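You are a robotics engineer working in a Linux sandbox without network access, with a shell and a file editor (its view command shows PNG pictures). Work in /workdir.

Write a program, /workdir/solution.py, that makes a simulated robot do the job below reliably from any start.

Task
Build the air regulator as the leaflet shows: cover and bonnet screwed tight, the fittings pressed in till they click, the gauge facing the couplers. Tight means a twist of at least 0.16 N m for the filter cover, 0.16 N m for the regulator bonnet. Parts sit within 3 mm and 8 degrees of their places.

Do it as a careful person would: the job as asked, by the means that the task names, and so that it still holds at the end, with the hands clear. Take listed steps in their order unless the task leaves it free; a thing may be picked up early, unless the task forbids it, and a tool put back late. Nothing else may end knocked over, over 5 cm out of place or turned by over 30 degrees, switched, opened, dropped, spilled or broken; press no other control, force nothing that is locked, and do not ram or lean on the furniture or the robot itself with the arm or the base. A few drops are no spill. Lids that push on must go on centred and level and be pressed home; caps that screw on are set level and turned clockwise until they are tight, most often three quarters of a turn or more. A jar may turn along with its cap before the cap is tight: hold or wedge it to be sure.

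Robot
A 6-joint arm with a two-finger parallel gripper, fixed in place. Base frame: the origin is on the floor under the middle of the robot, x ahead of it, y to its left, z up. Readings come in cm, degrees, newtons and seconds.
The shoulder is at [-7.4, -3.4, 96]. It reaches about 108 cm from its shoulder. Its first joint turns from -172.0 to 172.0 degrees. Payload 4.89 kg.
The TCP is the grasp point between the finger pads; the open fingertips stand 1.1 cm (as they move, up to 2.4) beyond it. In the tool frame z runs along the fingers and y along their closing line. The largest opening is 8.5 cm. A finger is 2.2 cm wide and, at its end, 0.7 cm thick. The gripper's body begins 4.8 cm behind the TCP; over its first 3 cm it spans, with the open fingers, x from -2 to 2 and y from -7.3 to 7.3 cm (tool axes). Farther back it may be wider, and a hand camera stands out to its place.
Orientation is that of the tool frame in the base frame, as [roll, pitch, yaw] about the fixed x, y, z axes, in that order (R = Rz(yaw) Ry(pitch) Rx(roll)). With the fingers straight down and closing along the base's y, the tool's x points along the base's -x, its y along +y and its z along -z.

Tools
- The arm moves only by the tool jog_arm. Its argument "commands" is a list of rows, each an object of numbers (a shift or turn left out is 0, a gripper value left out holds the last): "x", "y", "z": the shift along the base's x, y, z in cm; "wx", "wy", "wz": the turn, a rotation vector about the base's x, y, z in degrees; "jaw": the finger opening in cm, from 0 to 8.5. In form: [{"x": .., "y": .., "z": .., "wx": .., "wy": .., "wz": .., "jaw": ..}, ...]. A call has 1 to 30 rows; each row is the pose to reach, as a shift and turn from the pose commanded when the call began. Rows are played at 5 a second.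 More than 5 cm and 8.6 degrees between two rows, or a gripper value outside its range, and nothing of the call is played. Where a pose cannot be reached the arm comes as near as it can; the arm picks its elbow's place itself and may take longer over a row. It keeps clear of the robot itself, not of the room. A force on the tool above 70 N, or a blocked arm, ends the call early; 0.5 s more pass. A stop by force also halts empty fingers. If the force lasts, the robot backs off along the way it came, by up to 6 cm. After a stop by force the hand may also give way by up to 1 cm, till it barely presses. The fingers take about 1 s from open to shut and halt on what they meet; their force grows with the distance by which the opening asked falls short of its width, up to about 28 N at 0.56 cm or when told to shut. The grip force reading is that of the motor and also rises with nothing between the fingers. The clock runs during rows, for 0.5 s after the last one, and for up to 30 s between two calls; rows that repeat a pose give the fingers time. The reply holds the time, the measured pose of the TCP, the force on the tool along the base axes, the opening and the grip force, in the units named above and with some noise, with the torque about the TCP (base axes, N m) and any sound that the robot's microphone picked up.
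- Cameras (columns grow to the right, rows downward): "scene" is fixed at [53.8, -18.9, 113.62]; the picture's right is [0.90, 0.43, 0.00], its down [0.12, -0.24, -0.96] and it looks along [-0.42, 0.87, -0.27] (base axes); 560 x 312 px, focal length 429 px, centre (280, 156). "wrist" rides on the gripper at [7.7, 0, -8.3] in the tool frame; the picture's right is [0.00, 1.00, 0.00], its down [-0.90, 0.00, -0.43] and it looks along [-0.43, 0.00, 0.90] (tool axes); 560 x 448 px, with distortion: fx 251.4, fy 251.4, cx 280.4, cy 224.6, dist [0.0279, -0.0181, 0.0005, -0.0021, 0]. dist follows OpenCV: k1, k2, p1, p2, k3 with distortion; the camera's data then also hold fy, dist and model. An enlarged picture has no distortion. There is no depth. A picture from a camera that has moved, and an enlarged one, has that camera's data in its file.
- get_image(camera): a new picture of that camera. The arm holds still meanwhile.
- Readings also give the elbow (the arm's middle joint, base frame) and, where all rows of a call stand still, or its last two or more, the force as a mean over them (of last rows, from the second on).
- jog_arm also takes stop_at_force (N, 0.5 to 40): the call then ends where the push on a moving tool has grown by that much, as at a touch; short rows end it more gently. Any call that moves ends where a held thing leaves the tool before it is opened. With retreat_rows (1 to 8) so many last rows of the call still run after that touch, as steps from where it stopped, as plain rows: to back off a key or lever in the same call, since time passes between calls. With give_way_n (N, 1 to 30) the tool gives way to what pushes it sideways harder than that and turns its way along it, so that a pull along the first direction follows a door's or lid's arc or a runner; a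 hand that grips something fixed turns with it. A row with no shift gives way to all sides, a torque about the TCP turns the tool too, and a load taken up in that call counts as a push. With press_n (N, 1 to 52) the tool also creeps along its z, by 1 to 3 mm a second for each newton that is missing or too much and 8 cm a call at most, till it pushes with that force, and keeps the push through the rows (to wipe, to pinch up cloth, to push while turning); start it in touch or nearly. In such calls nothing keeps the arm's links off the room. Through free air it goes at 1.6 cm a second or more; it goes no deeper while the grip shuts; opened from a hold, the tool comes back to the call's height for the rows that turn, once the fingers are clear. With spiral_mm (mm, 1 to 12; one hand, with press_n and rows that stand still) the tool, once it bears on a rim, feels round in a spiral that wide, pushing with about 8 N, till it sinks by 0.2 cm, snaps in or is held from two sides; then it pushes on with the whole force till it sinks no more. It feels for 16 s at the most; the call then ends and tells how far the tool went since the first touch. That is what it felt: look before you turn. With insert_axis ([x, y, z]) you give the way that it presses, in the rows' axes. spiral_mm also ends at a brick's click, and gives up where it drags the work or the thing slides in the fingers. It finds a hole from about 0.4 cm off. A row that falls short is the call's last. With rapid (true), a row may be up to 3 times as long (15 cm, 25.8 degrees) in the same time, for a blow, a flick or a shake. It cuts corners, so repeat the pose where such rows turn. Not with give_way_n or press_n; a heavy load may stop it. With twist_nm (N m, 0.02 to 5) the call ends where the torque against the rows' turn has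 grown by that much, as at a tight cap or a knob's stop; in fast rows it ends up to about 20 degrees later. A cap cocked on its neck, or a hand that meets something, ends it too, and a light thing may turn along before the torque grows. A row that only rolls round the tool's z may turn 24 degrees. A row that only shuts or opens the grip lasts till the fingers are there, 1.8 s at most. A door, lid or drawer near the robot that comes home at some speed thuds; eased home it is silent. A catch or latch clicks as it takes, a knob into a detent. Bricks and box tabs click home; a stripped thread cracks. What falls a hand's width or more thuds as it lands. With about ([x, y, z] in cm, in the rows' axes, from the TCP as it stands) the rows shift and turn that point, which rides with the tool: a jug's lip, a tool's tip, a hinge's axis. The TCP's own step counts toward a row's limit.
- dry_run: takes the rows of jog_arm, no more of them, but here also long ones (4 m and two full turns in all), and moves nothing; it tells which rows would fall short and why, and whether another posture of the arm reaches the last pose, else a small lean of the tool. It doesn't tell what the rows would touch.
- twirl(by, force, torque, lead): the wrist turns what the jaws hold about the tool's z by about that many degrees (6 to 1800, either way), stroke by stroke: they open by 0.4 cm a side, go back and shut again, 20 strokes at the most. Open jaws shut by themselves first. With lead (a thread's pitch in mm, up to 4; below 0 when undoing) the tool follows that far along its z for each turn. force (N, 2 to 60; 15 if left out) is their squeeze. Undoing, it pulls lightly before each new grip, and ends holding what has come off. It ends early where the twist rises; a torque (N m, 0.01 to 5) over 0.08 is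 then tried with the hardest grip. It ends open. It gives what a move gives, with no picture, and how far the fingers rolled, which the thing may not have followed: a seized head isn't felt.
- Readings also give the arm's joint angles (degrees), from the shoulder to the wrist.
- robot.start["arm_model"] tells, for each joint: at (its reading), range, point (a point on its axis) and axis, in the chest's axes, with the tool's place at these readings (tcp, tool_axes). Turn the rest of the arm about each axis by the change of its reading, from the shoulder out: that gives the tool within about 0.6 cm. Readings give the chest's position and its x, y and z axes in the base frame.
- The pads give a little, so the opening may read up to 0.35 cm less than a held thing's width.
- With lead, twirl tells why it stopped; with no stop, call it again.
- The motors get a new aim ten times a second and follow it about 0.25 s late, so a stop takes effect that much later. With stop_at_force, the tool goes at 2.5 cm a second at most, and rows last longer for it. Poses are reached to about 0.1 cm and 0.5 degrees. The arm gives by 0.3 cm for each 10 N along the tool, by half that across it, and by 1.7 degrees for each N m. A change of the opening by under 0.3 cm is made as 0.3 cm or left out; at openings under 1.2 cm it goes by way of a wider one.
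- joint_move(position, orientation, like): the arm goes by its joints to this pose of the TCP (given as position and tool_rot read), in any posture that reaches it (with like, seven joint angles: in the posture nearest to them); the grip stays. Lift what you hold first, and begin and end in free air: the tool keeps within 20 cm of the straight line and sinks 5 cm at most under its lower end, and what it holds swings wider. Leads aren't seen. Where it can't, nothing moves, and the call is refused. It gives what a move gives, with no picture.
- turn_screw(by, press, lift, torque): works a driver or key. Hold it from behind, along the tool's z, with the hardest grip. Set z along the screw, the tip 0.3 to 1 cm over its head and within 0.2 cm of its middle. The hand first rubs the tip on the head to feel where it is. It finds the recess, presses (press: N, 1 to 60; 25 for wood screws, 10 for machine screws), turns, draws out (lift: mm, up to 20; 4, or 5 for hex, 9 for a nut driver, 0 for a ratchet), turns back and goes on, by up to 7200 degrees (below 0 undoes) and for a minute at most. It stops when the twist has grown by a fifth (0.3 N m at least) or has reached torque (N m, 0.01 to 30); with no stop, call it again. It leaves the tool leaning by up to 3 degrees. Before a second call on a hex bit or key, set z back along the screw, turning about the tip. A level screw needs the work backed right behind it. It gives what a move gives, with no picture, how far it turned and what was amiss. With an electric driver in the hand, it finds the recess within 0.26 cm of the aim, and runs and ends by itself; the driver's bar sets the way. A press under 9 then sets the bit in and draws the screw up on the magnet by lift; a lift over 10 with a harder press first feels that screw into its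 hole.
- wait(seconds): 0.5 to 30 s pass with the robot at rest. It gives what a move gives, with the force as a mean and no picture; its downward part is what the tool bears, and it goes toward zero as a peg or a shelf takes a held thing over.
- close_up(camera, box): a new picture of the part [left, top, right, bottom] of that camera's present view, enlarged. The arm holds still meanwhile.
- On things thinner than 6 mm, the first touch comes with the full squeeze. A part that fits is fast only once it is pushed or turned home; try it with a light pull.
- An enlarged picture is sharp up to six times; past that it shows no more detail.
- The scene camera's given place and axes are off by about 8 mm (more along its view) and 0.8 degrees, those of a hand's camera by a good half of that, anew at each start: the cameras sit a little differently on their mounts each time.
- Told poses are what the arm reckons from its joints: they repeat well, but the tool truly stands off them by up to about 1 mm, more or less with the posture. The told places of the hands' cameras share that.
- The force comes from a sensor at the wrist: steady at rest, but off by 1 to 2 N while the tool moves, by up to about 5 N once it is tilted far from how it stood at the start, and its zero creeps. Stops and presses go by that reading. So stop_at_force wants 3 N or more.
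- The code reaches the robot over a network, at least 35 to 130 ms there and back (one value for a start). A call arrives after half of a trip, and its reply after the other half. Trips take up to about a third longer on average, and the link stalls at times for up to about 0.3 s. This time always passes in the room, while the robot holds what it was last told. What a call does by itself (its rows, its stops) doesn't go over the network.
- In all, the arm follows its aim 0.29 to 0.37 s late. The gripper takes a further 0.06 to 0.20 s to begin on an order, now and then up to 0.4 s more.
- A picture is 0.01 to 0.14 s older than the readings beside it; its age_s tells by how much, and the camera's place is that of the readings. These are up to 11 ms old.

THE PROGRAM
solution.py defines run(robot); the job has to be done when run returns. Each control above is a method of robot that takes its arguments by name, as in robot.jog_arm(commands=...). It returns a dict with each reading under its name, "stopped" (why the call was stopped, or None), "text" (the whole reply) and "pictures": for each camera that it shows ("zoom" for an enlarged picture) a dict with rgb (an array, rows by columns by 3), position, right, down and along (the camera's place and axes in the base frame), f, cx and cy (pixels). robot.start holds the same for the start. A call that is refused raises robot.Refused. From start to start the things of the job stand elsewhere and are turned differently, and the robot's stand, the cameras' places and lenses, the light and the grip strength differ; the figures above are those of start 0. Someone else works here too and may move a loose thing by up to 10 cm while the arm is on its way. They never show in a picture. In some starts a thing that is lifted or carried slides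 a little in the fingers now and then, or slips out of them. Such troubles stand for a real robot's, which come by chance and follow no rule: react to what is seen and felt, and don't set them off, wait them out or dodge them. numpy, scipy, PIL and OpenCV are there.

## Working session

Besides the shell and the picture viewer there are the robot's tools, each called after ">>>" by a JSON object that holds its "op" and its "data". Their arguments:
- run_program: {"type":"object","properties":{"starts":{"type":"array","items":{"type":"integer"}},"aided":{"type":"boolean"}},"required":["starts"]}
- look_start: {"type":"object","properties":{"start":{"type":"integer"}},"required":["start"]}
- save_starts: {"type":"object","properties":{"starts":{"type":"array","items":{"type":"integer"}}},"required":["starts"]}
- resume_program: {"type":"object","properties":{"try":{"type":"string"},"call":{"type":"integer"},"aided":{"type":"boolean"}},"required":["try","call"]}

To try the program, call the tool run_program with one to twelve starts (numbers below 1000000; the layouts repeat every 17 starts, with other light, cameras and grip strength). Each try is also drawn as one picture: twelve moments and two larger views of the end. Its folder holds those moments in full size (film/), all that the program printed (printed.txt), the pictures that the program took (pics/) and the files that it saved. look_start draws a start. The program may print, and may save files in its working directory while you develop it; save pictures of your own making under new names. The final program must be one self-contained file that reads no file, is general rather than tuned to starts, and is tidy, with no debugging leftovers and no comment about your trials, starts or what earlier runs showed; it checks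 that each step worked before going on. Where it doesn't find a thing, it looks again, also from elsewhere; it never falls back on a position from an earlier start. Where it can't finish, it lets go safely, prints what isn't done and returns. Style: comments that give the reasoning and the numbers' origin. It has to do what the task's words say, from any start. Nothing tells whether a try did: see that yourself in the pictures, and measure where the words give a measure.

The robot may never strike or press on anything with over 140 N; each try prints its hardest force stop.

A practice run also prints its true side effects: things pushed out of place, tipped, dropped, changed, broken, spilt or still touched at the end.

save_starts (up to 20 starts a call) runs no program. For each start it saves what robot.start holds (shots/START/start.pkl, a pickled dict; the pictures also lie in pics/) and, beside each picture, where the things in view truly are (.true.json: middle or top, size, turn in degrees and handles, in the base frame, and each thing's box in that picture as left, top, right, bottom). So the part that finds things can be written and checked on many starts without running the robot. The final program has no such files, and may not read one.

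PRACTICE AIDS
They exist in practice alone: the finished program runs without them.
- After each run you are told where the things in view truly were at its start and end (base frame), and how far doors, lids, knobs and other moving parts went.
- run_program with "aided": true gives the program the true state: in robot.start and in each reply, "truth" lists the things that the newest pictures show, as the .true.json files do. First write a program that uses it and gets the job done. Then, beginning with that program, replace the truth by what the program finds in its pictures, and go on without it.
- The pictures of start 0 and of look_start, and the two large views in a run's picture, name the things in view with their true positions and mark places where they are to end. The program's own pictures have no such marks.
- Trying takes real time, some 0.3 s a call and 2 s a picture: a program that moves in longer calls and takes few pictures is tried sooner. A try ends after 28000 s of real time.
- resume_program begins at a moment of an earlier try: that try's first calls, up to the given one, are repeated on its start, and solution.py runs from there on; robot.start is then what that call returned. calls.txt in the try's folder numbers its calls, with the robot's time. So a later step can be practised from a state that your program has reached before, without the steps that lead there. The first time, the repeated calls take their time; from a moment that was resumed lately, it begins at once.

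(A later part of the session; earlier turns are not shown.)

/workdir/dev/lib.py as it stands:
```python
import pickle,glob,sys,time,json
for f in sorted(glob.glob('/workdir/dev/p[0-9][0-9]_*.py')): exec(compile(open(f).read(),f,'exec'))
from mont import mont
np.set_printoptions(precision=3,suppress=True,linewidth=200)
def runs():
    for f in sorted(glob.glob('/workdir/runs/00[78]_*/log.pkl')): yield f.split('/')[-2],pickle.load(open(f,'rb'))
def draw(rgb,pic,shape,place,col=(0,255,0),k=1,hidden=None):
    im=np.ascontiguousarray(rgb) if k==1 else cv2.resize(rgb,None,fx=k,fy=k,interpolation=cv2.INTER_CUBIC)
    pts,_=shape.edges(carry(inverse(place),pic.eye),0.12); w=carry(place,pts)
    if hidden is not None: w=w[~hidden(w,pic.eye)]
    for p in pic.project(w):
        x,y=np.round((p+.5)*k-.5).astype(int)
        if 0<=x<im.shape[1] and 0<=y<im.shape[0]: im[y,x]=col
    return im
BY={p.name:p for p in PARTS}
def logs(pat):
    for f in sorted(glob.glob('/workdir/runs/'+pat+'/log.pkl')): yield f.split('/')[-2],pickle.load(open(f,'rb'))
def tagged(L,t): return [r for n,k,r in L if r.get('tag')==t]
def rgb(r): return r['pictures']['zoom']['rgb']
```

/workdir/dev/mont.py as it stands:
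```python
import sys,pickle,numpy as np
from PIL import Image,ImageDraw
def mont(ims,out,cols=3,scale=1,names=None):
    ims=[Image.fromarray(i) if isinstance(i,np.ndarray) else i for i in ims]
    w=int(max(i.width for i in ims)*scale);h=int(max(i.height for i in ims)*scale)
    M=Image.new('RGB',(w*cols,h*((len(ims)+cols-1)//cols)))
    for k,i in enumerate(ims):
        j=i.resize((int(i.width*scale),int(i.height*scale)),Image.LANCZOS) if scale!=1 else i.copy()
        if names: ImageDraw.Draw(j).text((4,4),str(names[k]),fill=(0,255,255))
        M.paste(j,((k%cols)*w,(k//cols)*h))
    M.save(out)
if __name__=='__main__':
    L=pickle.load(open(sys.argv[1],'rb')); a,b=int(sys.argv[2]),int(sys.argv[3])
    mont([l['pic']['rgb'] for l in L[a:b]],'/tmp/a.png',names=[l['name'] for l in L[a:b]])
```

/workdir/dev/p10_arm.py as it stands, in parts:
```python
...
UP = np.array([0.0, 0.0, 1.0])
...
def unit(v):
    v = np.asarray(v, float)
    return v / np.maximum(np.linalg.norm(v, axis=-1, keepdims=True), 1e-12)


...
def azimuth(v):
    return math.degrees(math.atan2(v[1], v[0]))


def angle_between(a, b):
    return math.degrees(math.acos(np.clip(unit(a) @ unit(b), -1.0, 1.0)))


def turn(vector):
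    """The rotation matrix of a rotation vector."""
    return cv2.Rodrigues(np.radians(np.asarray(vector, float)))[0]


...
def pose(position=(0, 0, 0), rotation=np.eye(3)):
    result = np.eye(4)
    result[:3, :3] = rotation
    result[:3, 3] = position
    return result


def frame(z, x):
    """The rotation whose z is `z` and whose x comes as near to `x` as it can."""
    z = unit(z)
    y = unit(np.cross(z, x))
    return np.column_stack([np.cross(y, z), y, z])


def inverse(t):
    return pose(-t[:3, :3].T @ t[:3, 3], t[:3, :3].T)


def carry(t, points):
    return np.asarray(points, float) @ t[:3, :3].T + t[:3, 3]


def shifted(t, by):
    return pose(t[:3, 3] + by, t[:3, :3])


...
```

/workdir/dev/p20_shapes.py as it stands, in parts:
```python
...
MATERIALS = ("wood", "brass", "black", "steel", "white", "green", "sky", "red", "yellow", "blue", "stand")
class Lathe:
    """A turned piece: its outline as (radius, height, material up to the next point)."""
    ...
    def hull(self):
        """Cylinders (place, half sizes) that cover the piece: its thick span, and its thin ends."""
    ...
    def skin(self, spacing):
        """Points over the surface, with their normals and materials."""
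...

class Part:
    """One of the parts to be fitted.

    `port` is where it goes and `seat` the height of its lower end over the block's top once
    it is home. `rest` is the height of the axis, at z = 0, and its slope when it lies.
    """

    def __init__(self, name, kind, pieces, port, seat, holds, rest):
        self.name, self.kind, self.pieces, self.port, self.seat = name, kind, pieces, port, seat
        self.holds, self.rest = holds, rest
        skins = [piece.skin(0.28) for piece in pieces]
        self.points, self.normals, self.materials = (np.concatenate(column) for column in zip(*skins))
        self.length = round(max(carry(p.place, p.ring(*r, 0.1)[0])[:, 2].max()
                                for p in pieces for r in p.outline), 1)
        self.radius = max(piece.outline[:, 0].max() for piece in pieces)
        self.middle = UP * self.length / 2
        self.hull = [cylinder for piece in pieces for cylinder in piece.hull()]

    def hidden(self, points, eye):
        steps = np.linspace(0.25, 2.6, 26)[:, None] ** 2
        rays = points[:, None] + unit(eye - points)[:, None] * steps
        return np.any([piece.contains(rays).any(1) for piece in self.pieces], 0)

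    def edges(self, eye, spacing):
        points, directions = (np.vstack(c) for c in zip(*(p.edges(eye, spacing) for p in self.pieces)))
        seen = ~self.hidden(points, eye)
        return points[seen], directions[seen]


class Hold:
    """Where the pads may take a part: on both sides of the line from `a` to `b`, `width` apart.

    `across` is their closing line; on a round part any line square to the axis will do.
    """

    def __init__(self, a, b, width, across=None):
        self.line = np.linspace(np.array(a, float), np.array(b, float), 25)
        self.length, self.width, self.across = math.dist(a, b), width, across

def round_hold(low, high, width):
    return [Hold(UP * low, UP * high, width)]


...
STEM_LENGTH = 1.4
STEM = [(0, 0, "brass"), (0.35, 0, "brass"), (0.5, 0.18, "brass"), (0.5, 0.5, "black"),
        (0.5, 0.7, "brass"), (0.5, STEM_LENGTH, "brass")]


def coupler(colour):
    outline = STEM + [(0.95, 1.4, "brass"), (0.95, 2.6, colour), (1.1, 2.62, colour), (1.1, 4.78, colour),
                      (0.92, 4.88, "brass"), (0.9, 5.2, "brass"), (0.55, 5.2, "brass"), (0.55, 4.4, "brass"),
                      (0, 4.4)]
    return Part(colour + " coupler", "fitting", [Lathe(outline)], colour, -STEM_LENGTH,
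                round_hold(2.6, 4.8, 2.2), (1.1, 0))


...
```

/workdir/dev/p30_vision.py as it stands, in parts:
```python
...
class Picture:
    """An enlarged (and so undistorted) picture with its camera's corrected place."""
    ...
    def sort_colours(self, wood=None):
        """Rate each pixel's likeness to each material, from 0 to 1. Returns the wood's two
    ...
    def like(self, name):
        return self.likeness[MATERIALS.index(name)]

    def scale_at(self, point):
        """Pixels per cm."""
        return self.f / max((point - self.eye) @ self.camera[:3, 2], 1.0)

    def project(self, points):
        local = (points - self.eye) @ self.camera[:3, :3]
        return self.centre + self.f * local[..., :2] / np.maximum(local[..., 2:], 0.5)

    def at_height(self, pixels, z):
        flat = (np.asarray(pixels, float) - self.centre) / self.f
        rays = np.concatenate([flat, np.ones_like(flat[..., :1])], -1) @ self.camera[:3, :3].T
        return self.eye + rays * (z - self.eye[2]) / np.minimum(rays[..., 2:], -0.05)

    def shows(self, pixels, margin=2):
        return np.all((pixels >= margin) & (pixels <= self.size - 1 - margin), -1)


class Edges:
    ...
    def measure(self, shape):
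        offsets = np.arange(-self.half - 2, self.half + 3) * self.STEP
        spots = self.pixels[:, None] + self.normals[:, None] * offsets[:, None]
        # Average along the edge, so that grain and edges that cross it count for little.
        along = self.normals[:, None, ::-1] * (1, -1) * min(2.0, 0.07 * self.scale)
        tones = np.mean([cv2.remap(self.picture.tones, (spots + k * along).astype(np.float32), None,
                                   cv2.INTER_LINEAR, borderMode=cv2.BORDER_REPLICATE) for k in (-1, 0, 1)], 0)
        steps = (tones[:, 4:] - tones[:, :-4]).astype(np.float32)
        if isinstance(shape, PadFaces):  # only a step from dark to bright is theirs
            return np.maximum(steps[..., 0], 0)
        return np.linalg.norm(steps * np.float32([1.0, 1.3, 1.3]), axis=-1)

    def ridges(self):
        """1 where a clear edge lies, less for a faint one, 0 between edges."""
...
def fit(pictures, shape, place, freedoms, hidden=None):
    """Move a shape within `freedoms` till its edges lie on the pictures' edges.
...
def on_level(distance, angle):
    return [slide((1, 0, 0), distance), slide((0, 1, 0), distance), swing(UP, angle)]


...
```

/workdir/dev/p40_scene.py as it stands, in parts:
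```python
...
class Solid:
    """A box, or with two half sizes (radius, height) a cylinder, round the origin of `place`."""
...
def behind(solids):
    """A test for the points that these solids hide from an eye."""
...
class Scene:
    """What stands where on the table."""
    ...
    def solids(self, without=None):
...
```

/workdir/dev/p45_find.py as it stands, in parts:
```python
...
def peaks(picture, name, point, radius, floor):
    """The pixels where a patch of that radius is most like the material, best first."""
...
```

View /workdir/runs/011_start1/film.png

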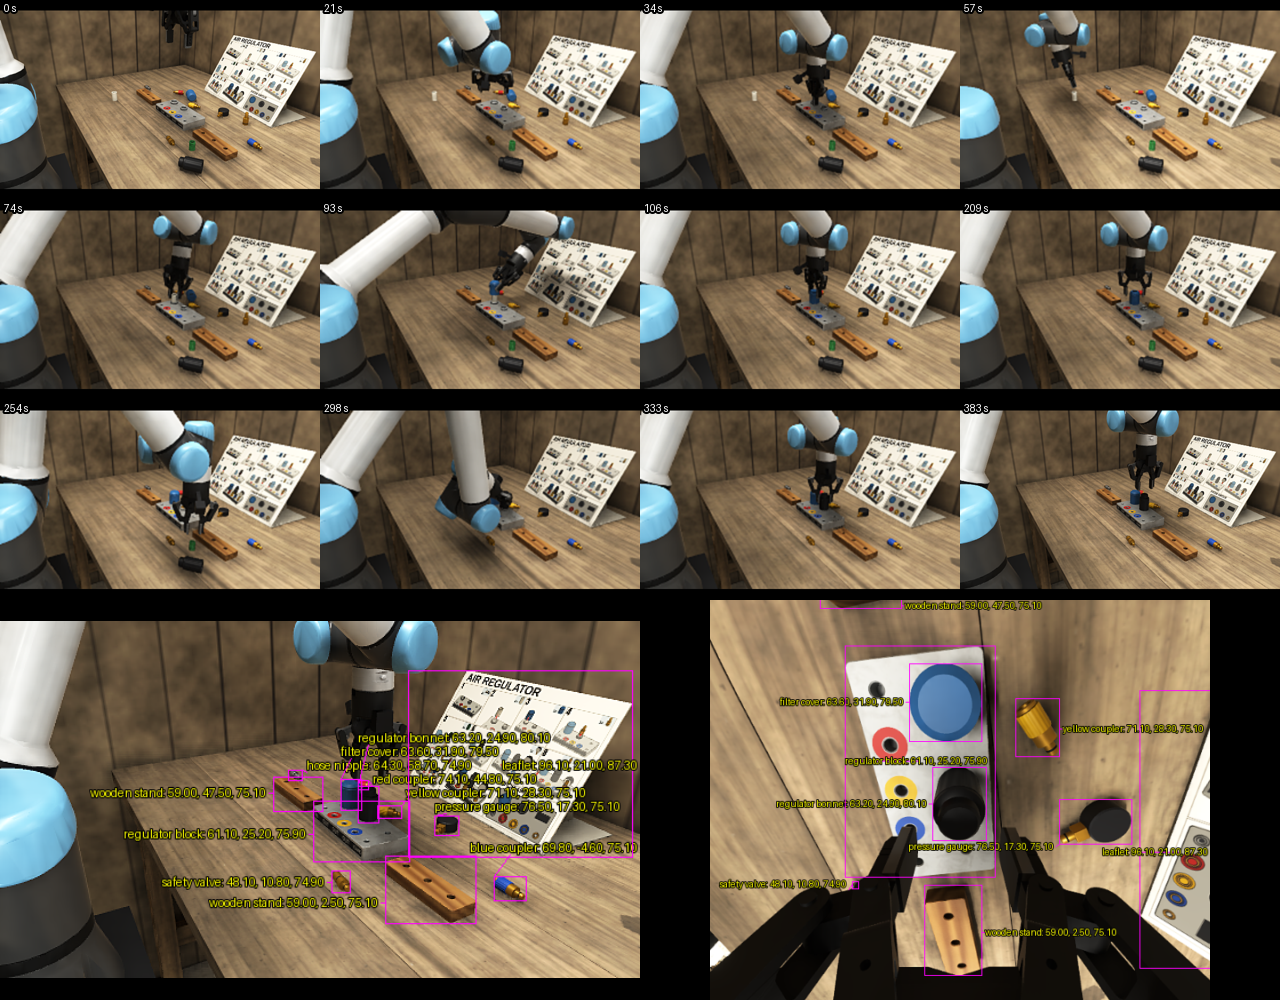

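```bash
cd /workdir/dev; python - <<'EOF'
s=open('p20_shapes.py').read()
a=s.index('class Part:'); b=s.index('    def hidden(self, points, eye):')
s=s[:a]+'''class Part:
    """One of the parts to be fitted.

    `port` is where it goes and `seat` the height of its lower end over the block's top once
    it is home. `rests` are the ways in which it can rest on a table at z = 0.
    """

    def __init__(self, name, kind, length, pieces, port, seat, holds, rests):
        self.name, self.kind, self.length, self.pieces = name, kind, length, pieces
        self.port, self.seat, self.holds = port, seat, holds
        self.middle = UP * length / 2
        self.rests = [shifted(rest, -carry(rest, self.middle) * (1, 1, 0)) for rest in rests]
        skins = [piece.skin(0.28) for piece in pieces]
        self.points, self.normals, self.materials = (np.concatenate(column) for column in zip(*skins))
        self.colour = MATERIALS[np.bincount(self.materials).argmax()]
        self.radius = max(piece.outline[:, 0].max() for piece in pieces)
        self.hull = [cylinder for piece in pieces for cylinder in piece.hull()]

    @functools.lru_cache(None)
    def looks(self, direction):
        """Seen from that direction: surface points, their materials and weights, and a halo of
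        points 0.4 cm outside the outline."""
        towards = unit(direction)
        facing = self.normals @ towards
        seen = np.nonzero(facing > 0.3)[0]
        seen = seen[~self.hidden(self.points[seen], self.middle + 35 * towards)]
        seen = seen[::1 + len(seen) // 200]
        materials = self.materials[seen]
        # A small patch of another material tells more than its share of the area.
        weights = facing[seen] / np.sqrt(np.bincount(materials, facing[seen])[materials] + 10)
        axes = frame(towards, (0.6, 0.7, 0.4))[:, :2]
        mask = np.zeros((120, 120), np.uint8)
        mask[tuple(np.int32((self.points - self.middle) @ axes * 10 + 60.5).T[::-1])] = 1
        mask = cv2.dilate(mask, cv2.getStructuringElement(cv2.MORPH_ELLIPSE, (9, 9)))
        border = cv2.findContours(mask, cv2.RETR_EXTERNAL, cv2.CHAIN_APPROX_NONE)[0][0][::3, 0]
        return self.points[seen], materials, weights / weights.sum(), self.middle + (border - 60) / 10 @ axes.T

'''+s[b:]
a=s.index('def coupler(colour):')
s=s[:a]+'''STANDING = np.eye(4)


def lying(height, slope=0.0, x=-UP):
    """On its side, with the axis at that height where z = 0."""
    return pose(UP * height, frame((1, 0, math.tan(math.radians(slope))), x))


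def upside_down(length):
    return pose(UP * length, frame(-UP, (1, 0, 0)))


def coupler(colour):
    outline = STEM + [(0.95, 1.4, "brass"), (0.95, 2.6, colour), (1.1, 2.62, colour), (1.1, 4.78, colour),
                      (0.92, 4.88, "brass"), (0.9, 5.2, "brass"), (0.55, 5.2, "brass"), (0.55, 4.4, "brass"),
                      (0, 4.4)]
    part = Part(colour + " coupler", "fitting", 5.2, [Lathe(outline)], colour, -STEM_LENGTH,
                round_hold(2.6, 4.8, 2.2), [lying(1.1), upside_down(5.2)])
    part.colour = colour
    return part


FILTER = Part("filter element", "insert", 4.0, [Lathe(
    [(0.75, 0, "white"), (1.1, 0, "white"), (1.2, 0.12, "white"), (1.2, 3.88, "white"), (1.1, 4, "white"),
     (0.75, 4, "white"), (0.75, 0)])],
    "filter", 0.0, round_hold(0.1, 3.9, 2.4), [STANDING, lying(1.2)])
COVER = Part("filter cover", "cap", 5.3, [Lathe(
    [(1.78, 0, "sky"), (2.1, 0, "sky"), (2.1, 4.4, "sky"), (2.05, 4.85, "sky"), (1.6, 5.3, "sky"), (0, 5.3, "sky"),
     (0, 4.9, "sky"), (1.78, 4.9, "sky"), (1.78, 0)])],
    "filter", 0.0, round_hold(0, 4.5, 4.2), [lying(2.1), STANDING, upside_down(5.3)])
PLUNGER = Part("valve plunger", "insert", 5.0, [Lathe(
    [(0, 0, "brass"), (0.88, 0, "brass"), (1, 0.15, "brass"), (1, 0.55, "black"), (1, 0.8, "brass"),
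     (1, 2.5, "brass"), (0.9, 2.6, "brass"), (0.6, 2.6, "brass"), (0.6, 4.75, "brass"), (0.42, 5, "brass"), (0, 5)])],
    "valve", -1.6, round_hold(0.2, 2.5, 2.0) + round_hold(2.6, 4.75, 1.2), [STANDING, lying(1.0)])
# The spring is drawn as the tube that its coils fill; their ends rise and fall by a pitch of 0.4 cm.
SPRING = Part("coil spring", "insert", 3.0, [Lathe(
    [(0.7, 0.25, "green"), (0.98, 0.25, "green"), (0.98, 2.75, "green"), (0.7, 2.75, "green"), (0.7, 0.25)])],
    "valve", 1.2, round_hold(0, 3, 2.0), [STANDING, lying(1.0)])
BONNET = Part("regulator bonnet", "cap", 6.4, [Lathe(
    [(1.55, 0, "black"), (1.78, 0, "black"), (1.87, 0.12, "black"), (1.87, 4.5, "black"), (1.83, 5, "black"),
     (1.4, 5.25, "black"), (1.4, 6.25, "black"), (1.2, 6.4, "black"), (0, 6.4, "black"), (0, 4.9, "black"),
     (1.55, 4.9, "black"), (1.55, 0)])],
    "valve", 0.0, round_hold(0, 4.7, 3.8), [lying(1.9), STANDING, upside_down(6.4)])
# The gauge's dial looks along its x.
GAUGE = Part("pressure gauge", "fitting", 6.9, [
    Lathe(STEM + [(0, STEM_LENGTH)]),
    Lathe([(0, 1.4, "brass"), (0.7, 1.4, "brass"), (0.7, 2.75, "brass"), (0, 2.75)], square=True),
    Lathe([(0, 0, "black"), (1.97, 0, "black"), (2.1, 0.13, "black"), (2.1, 2.2, "black"), (1.85, 2.2, "white"),
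           (0, 2.2)], pose((-1.1, 0, 4.8), frame((1, 0, 0), UP)))],
    "gauge", -STEM_LENGTH,
    [Hold((-1.1, 0, 4.8), (1.1, 0, 4.8), 4.2, (0, 1, 0)), Hold(UP * 3.4, UP * 6.8, 2.2, (1, 0, 0))],
    [lying(1.1), lying(1.1, x=UP)])
SAFETY = Part("safety valve", "fitting", 5.8, [Lathe(
    STEM + [(0.95, 1.4, "brass"), (0.95, 2.4, "brass"), (0.8, 2.45, "brass"), (0.8, 2.9, "black"),
            (0.8, 3.2, "brass"), (0.8, 4.8, "brass"), (0.6, 5, "brass"), (0.2, 5, "steel"), (0.2, 5.4, "steel"),
            (0.5, 5.42, "steel"), (0.5, 5.7, "steel"), (0.4, 5.8, "steel"), (0, 5.8)])],
    "safe", -STEM_LENGTH, round_hold(2.6, 4.8, 1.6), [lying(1.1, -3.6)])
NIPPLE = Part("hose nipple", "fitting", 5.0, [Lathe(
    STEM[:-1] + [(0.5, 1.4, "steel"), (0.95, 1.4, "steel"), (0.95, 2.8, "steel"), (0.5, 2.92, "steel"),
                 (0.65, 3, "steel"), (0.5, 3.65, "steel"), (0.65, 3.72, "steel"), (0.5, 4.35, "steel"),
                 (0.62, 4.42, "steel"), (0.48, 5, "steel"), (0.3, 5, "steel"), (0.3, 4.4, "steel"), (0, 4.4)])],
    "in", -STEM_LENGTH, round_hold(1.4, 2.85, 1.9), [lying(0.95)])

# The leaflet's order, steps 2 to 9.
PARTS = [FILTER, COVER, PLUNGER, SPRING, BONNET, GAUGE, SAFETY, NIPPLE,
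         coupler("blue"), coupler("yellow"), coupler("red")]
'''
s=s.replace('(0.5, STEM_LENGTH, "brass")]\n\n\nSTANDING','(0.5, STEM_LENGTH, "brass")]\nSTANDING')
open('p20_shapes.py','w').write(s)

s=open('p30_vision.py').read()
s=s.replace('''        along = self.normals[:, None, ::-1] * (1, -1) * min(2.0, 0.07 * self.scale)
        tones = np.mean([cv2.remap(self.picture.tones, (spots + k * along).astype(np.float32), None,
                                   cv2.INTER_LINEAR, borderMode=cv2.BORDER_REPLICATE) for k in (-1, 0, 1)], 0)
        steps = (tones[:, 4:] - tones[:, :-4]).astype(np.float32)
''','''        along = self.normals[:, None, ::-1] * (1, -1) * min(2.0, 0.07 * self.scale)
        # The spring's coils are full of edges, so only the border of its green counts.
        layer = cv2.GaussianBlur(self.picture.like("green"), (0, 0), 1) if shape is SPRING else self.picture.tones
        tones = np.mean([cv2.remap(layer, (spots + k * along).astype(np.float32), None,
                                   cv2.INTER_LINEAR, borderMode=cv2.BORDER_REPLICATE) for k in (-1, 0, 1)], 0)
        steps = (tones[:, 4:] - tones[:, :-4]).astype(np.float32)
        if shape is SPRING:
            return np.abs(steps) / 2
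''')
open('p30_vision.py','w').write(s)
EOF
cat >> p45_find.py <<'EOF'


def colour_match(picture, part, place, shifts=np.zeros((1, 2)), hidden=None):
    """How well a part at `place` explains the picture's colours, for each of the pixel shifts.

    It is 1 where each visible point has its material and the halo has none of the part's main one.
    """
    towards = unit(carry(inverse(place), picture.eye) - part.middle)
    points, materials, weights, halo = part.looks(tuple(np.round(towards * 4)))
    world = carry(place, np.vstack([points, halo]))
    pixels = picture.project(world) + shifts[:, None]
    seen = picture.shows(pixels, 0)
    if hidden is not None:
        seen &= ~hidden(world, picture.eye)
    columns, rows = np.clip(pixels + 0.5, 0, picture.size - 1).astype(int).T
    layers = np.r_[materials, np.full(len(halo), MATERIALS.index(part.colour))]
    likeness = picture.likeness[layers[:, None], rows, columns].T * seen
    count = len(points)
    inside = likeness[:, :count] @ weights / np.maximum(seen[:, :count] @ weights, 0.7)
    return inside - 0.8 * likeness[:, count:].sum(1) / np.maximum(seen[:, count:].sum(1), 0.5 * len(halo))


def is_upright(place):
    return abs(place[2, 2]) > 0.9


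def settle(picture, part, place, reach, hidden=None):
    """Fit a resting part to a picture. Returns its pose and a score; a true find has over 0.6."""
    freedoms = on_level(reach, 20 * reach)
    place, quality = fit([picture], part, place, freedoms[:2] if is_upright(place) else freedoms, hidden)
    return place, 0.65 * colour_match(picture, part, place, hidden=hidden)[0] + 0.35 * quality


def sightings(picture, part, floor, hidden):
    """The poses, with their scores, in which the picture may show the part resting at height `floor`."""
    middle = picture.at_height(picture.centre, floor)
    seeds = peaks(picture, part.colour, middle, 0.55 * part.radius, 0.4)
    seeds = seeds[~hidden(picture.at_height(seeds, floor + part.radius), picture.eye)][:8]
    core = part.points[part.materials == MATERIALS.index(part.colour)].mean(0)
    steps = np.array(list(itertools.product(np.linspace(-1.2, 1.2, 9), repeat=2)))
    guesses = []
    for seed, rest in itertools.product(seeds, part.rests):
        height = floor + carry(rest, core)[2]
        spot = picture.at_height(seed, height)
        shifts = steps * picture.scale_at(spot)
        for yaw in range(0, 360, 360 if is_upright(rest) else 15):
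            place = pose(rotation=turn(UP * yaw)) @ rest
            place = shifted(place, spot - carry(place, core))
            scores = colour_match(picture, part, place, shifts)
            moved = picture.at_height(seed + shifts[scores.argmax()], height) - spot
            guesses.append((scores.max(), shifted(place, moved)))
    tried = []
    for score, place in sorted(guesses, key=lambda guess: -guess[0]):
        if score < 0.45 or len(tried) == 6:
            break
        if not any(math.dist(carry(place, part.middle), carry(other, part.middle)) < 1.2
                   and angle_between(place[:3, 2], other[:3, 2]) < 40 for other in tried):
            tried.append(place)
    return [settle(picture, part, place, 0.5, hidden) for place in tried]
EOF
cat > e9.py <<'EOF'
from lib import *
import sys
res={}
for name,L in logs('01[34]_*'):
    I=L[0][2]
    if 'T' not in I: continue
    B=I['block2']; S=Scene(B); T=I['T']; t=T['leaflet']; Lf=pose(np.array(t['centre']),turn(UP*t['yaw']))
    S.others=[Solid(Lf@pose((0,0,0),turn((-27,0,0))),(22,4,17))]
    t0=time.time(); C={p:[] for p in PARTS}
    wood=Picture(tagged(L,'over')[-1]['pictures']['zoom']).sort_colours()
    for i,r in enumerate(tagged(L,'survey')):
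        p=Picture(r['pictures']['zoom'],I['correction']); p.sort_colours(wood); hid=behind(S.solids())
        for part in PARTS:
            C[part]+=[(s,P,i) for P,s in sightings(p,part,S.table,hid)]
    print(name,'%.1fs'%(time.time()-t0))
    for part in PARTS:
        c=T[part.name]['centre']; a=sorted(C[part],key=lambda x:-x[0])
        good=[x for x in a if math.dist(carry(x[1],part.middle),c)<.5]; 
        bad=[x for x in a if not good or math.dist(carry(x[1],part.middle),c)>.5 or (angle_between(x[1][:3,2],good[0][1][:3,2])>15 and part not in(FILTER,SPRING))]
        print('   %-17s good %.2f err %.2f  bad %s'%(part.name,good[0][0] if good else 0,math.dist(carry(good[0][1],part.middle),c) if good else 9,
            ['%.2f@%s'%(x[0],min(T,key=lambda k:math.dist(T[k]['centre'],carry(x[1],part.middle)))[:9] if min(math.dist(T[k]['centre'],carry(x[1],part.middle)) for k in T)<3 else carry(inverse(B)@x[1],part.middle).round()[:2]) for x in bad[:2]]))
EOF
python e9.py > /tmp/o.txt; head -38 /tmp/o.txt; awk '/good/{n=$1$2; for(i=1;i<=NF;i++) if($i=="good") g=$(i+1); if(!(n in m)||g<m[n]) m[n]=g} END{for(k in m) print k,m[k]}' /tmp/o.txt
```

```text
013_start3 8.9s
   filter element    good 0.87 err 0.30  bad ['0.76@filter el', '0.76@filter el']
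   filter cover      good 0.83 err 0.19  bad ['0.80@filter co', '0.56@filter co']
   valve plunger     good 0.84 err 0.10  bad ['0.66@safety va', '0.61@safety va']
   coil spring       good 0.74 err 0.25  bad ['0.76@coil spri', '0.75@coil spri']
   regulator bonnet  good 0.79 err 0.07  bad ['0.69@pressure ', '0.65@regulator']
   pressure gauge    good 0.84 err 0.08  bad ['0.63@pressure ', '0.61@pressure ']
   safety valve      good 0.75 err 0.16  bad ['0.62@pressure ', '0.58@pressure ']
   hose nipple       good 0.71 err 0.11  bad ['0.39@pressure ', '0.33@pressure ']
   blue coupler      good 0.81 err 0.17  bad ['0.52@blue coup', '0.42@blue coup']
   yellow coupler    good 0.81 err 0.04  bad ['0.50@yellow co', '0.39@pressure ']
   red coupler       good 0.86 err 0.10  bad ['0.58@red coupl', '0.57@red coupl']
014_start10 8.8s
   filter element    good 0.88 err 0.08  bad ['0.54@filter el', '0.53@filter el']
   filter cover      good 0.88 err 0.03  bad ['0.80@filter co', '0.71@filter co']
   valve plunger     good 0.86 err 0.11  bad ['0.58@pressure ', '0.57@safety va']
   coil spring       good 0.72 err 0.34  bad ['0.77@coil spri', '0.75@coil spri']
   regulator bonnet  good 0.86 err 0.05  bad ['0.81@pressure ', '0.78@pressure ']
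   pressure gauge    good 0.90 err 0.08  bad ['0.63@pressure ', '0.63@pressure ']
   safety valve      good 0.69 err 0.08  bad ['0.43@valve plu', '0.42@pressure ']
   hose nipple       good 0.75 err 0.15  bad ['0.36@pressure ']
   blue coupler      good 0.85 err 0.07  bad ['0.56@blue coup', '0.54@blue coup']
   yellow coupler    good 0.82 err 0.08  bad ['0.49@yellow co', '0.47@safety va']
   red coupler       good 0.81 err 0.09  bad ['0.55@red coupl', '0.48@red coupl']
014_start11 9.7s
   filter element    good 0.85 err 0.15  bad ['0.58@filter el', '0.58@filter el']
   filter cover      good 0.87 err 0.19  bad ['0.81@filter co', '0.55@filter co']
   valve plunger     good 0.78 err 0.13  bad ['0.62@red coupl', '0.60@safety va']
   coil spring       good 0.68 err 0.35  bad ['0.56@coil spri', '0.54@coil spri']
   regulator bonnet  good 0.84 err 0.22  bad ['0.75@pressure ', '0.71@regulator']
   pressure gauge    good 0.87 err 0.23  bad ['0.64@pressure ', '0.61@pressure ']
   safety valve      good 0.74 err 0.19  bad ['0.48@pressure ', '0.46@[69.  6.]']
   hose nipple       good 0.81 err 0.17  bad ['0.48@hose nipp', '0.39@pressure ']
   blue coupler      good 0.88 err 0.18  bad ['0.57@blue coup', '0.56@blue coup']
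   yellow coupler    good 0.82 err 0.27  bad ['0.54@yellow co', '0.53@yellow co']
   red coupler       good 0.85 err 0.17  bad ['0.58@red coupl', '0.45@red coupl']
014_start13 14.6s
   filter element    good 0.87 err 0.22  bad ['0.53@filter el', '0.50@filter el']
regulatorbonnet 0.79
redcoupler 0.81
bluecoupler 0.81
pressuregauge 0.84
yellowcoupler 0.78
filterelement 0.85
coilspring 0.68
valveplunger 0.78
safetyvalve 0.69
filtercover 0.79
hosenipple 0.58
```

```bash
cd /workdir/dev; cat > v6.py <<'EOF'
from lib import *
ims=[];names=[]
for name,L in logs('01[34]_*'):
    I=L[0][2]; ims.append(I['start']['pictures']['scene']['rgb']); names.append(name+str(I['block2'][:2,3].round())+str(round(azimuth(I['block2'][:3,0]))))
mont(ims,'/tmp/a.png',cols=3,names=names,scale=.85)
EOF
rm -f /tmp/a.png; python v6.py
```

```text
(no output)
```

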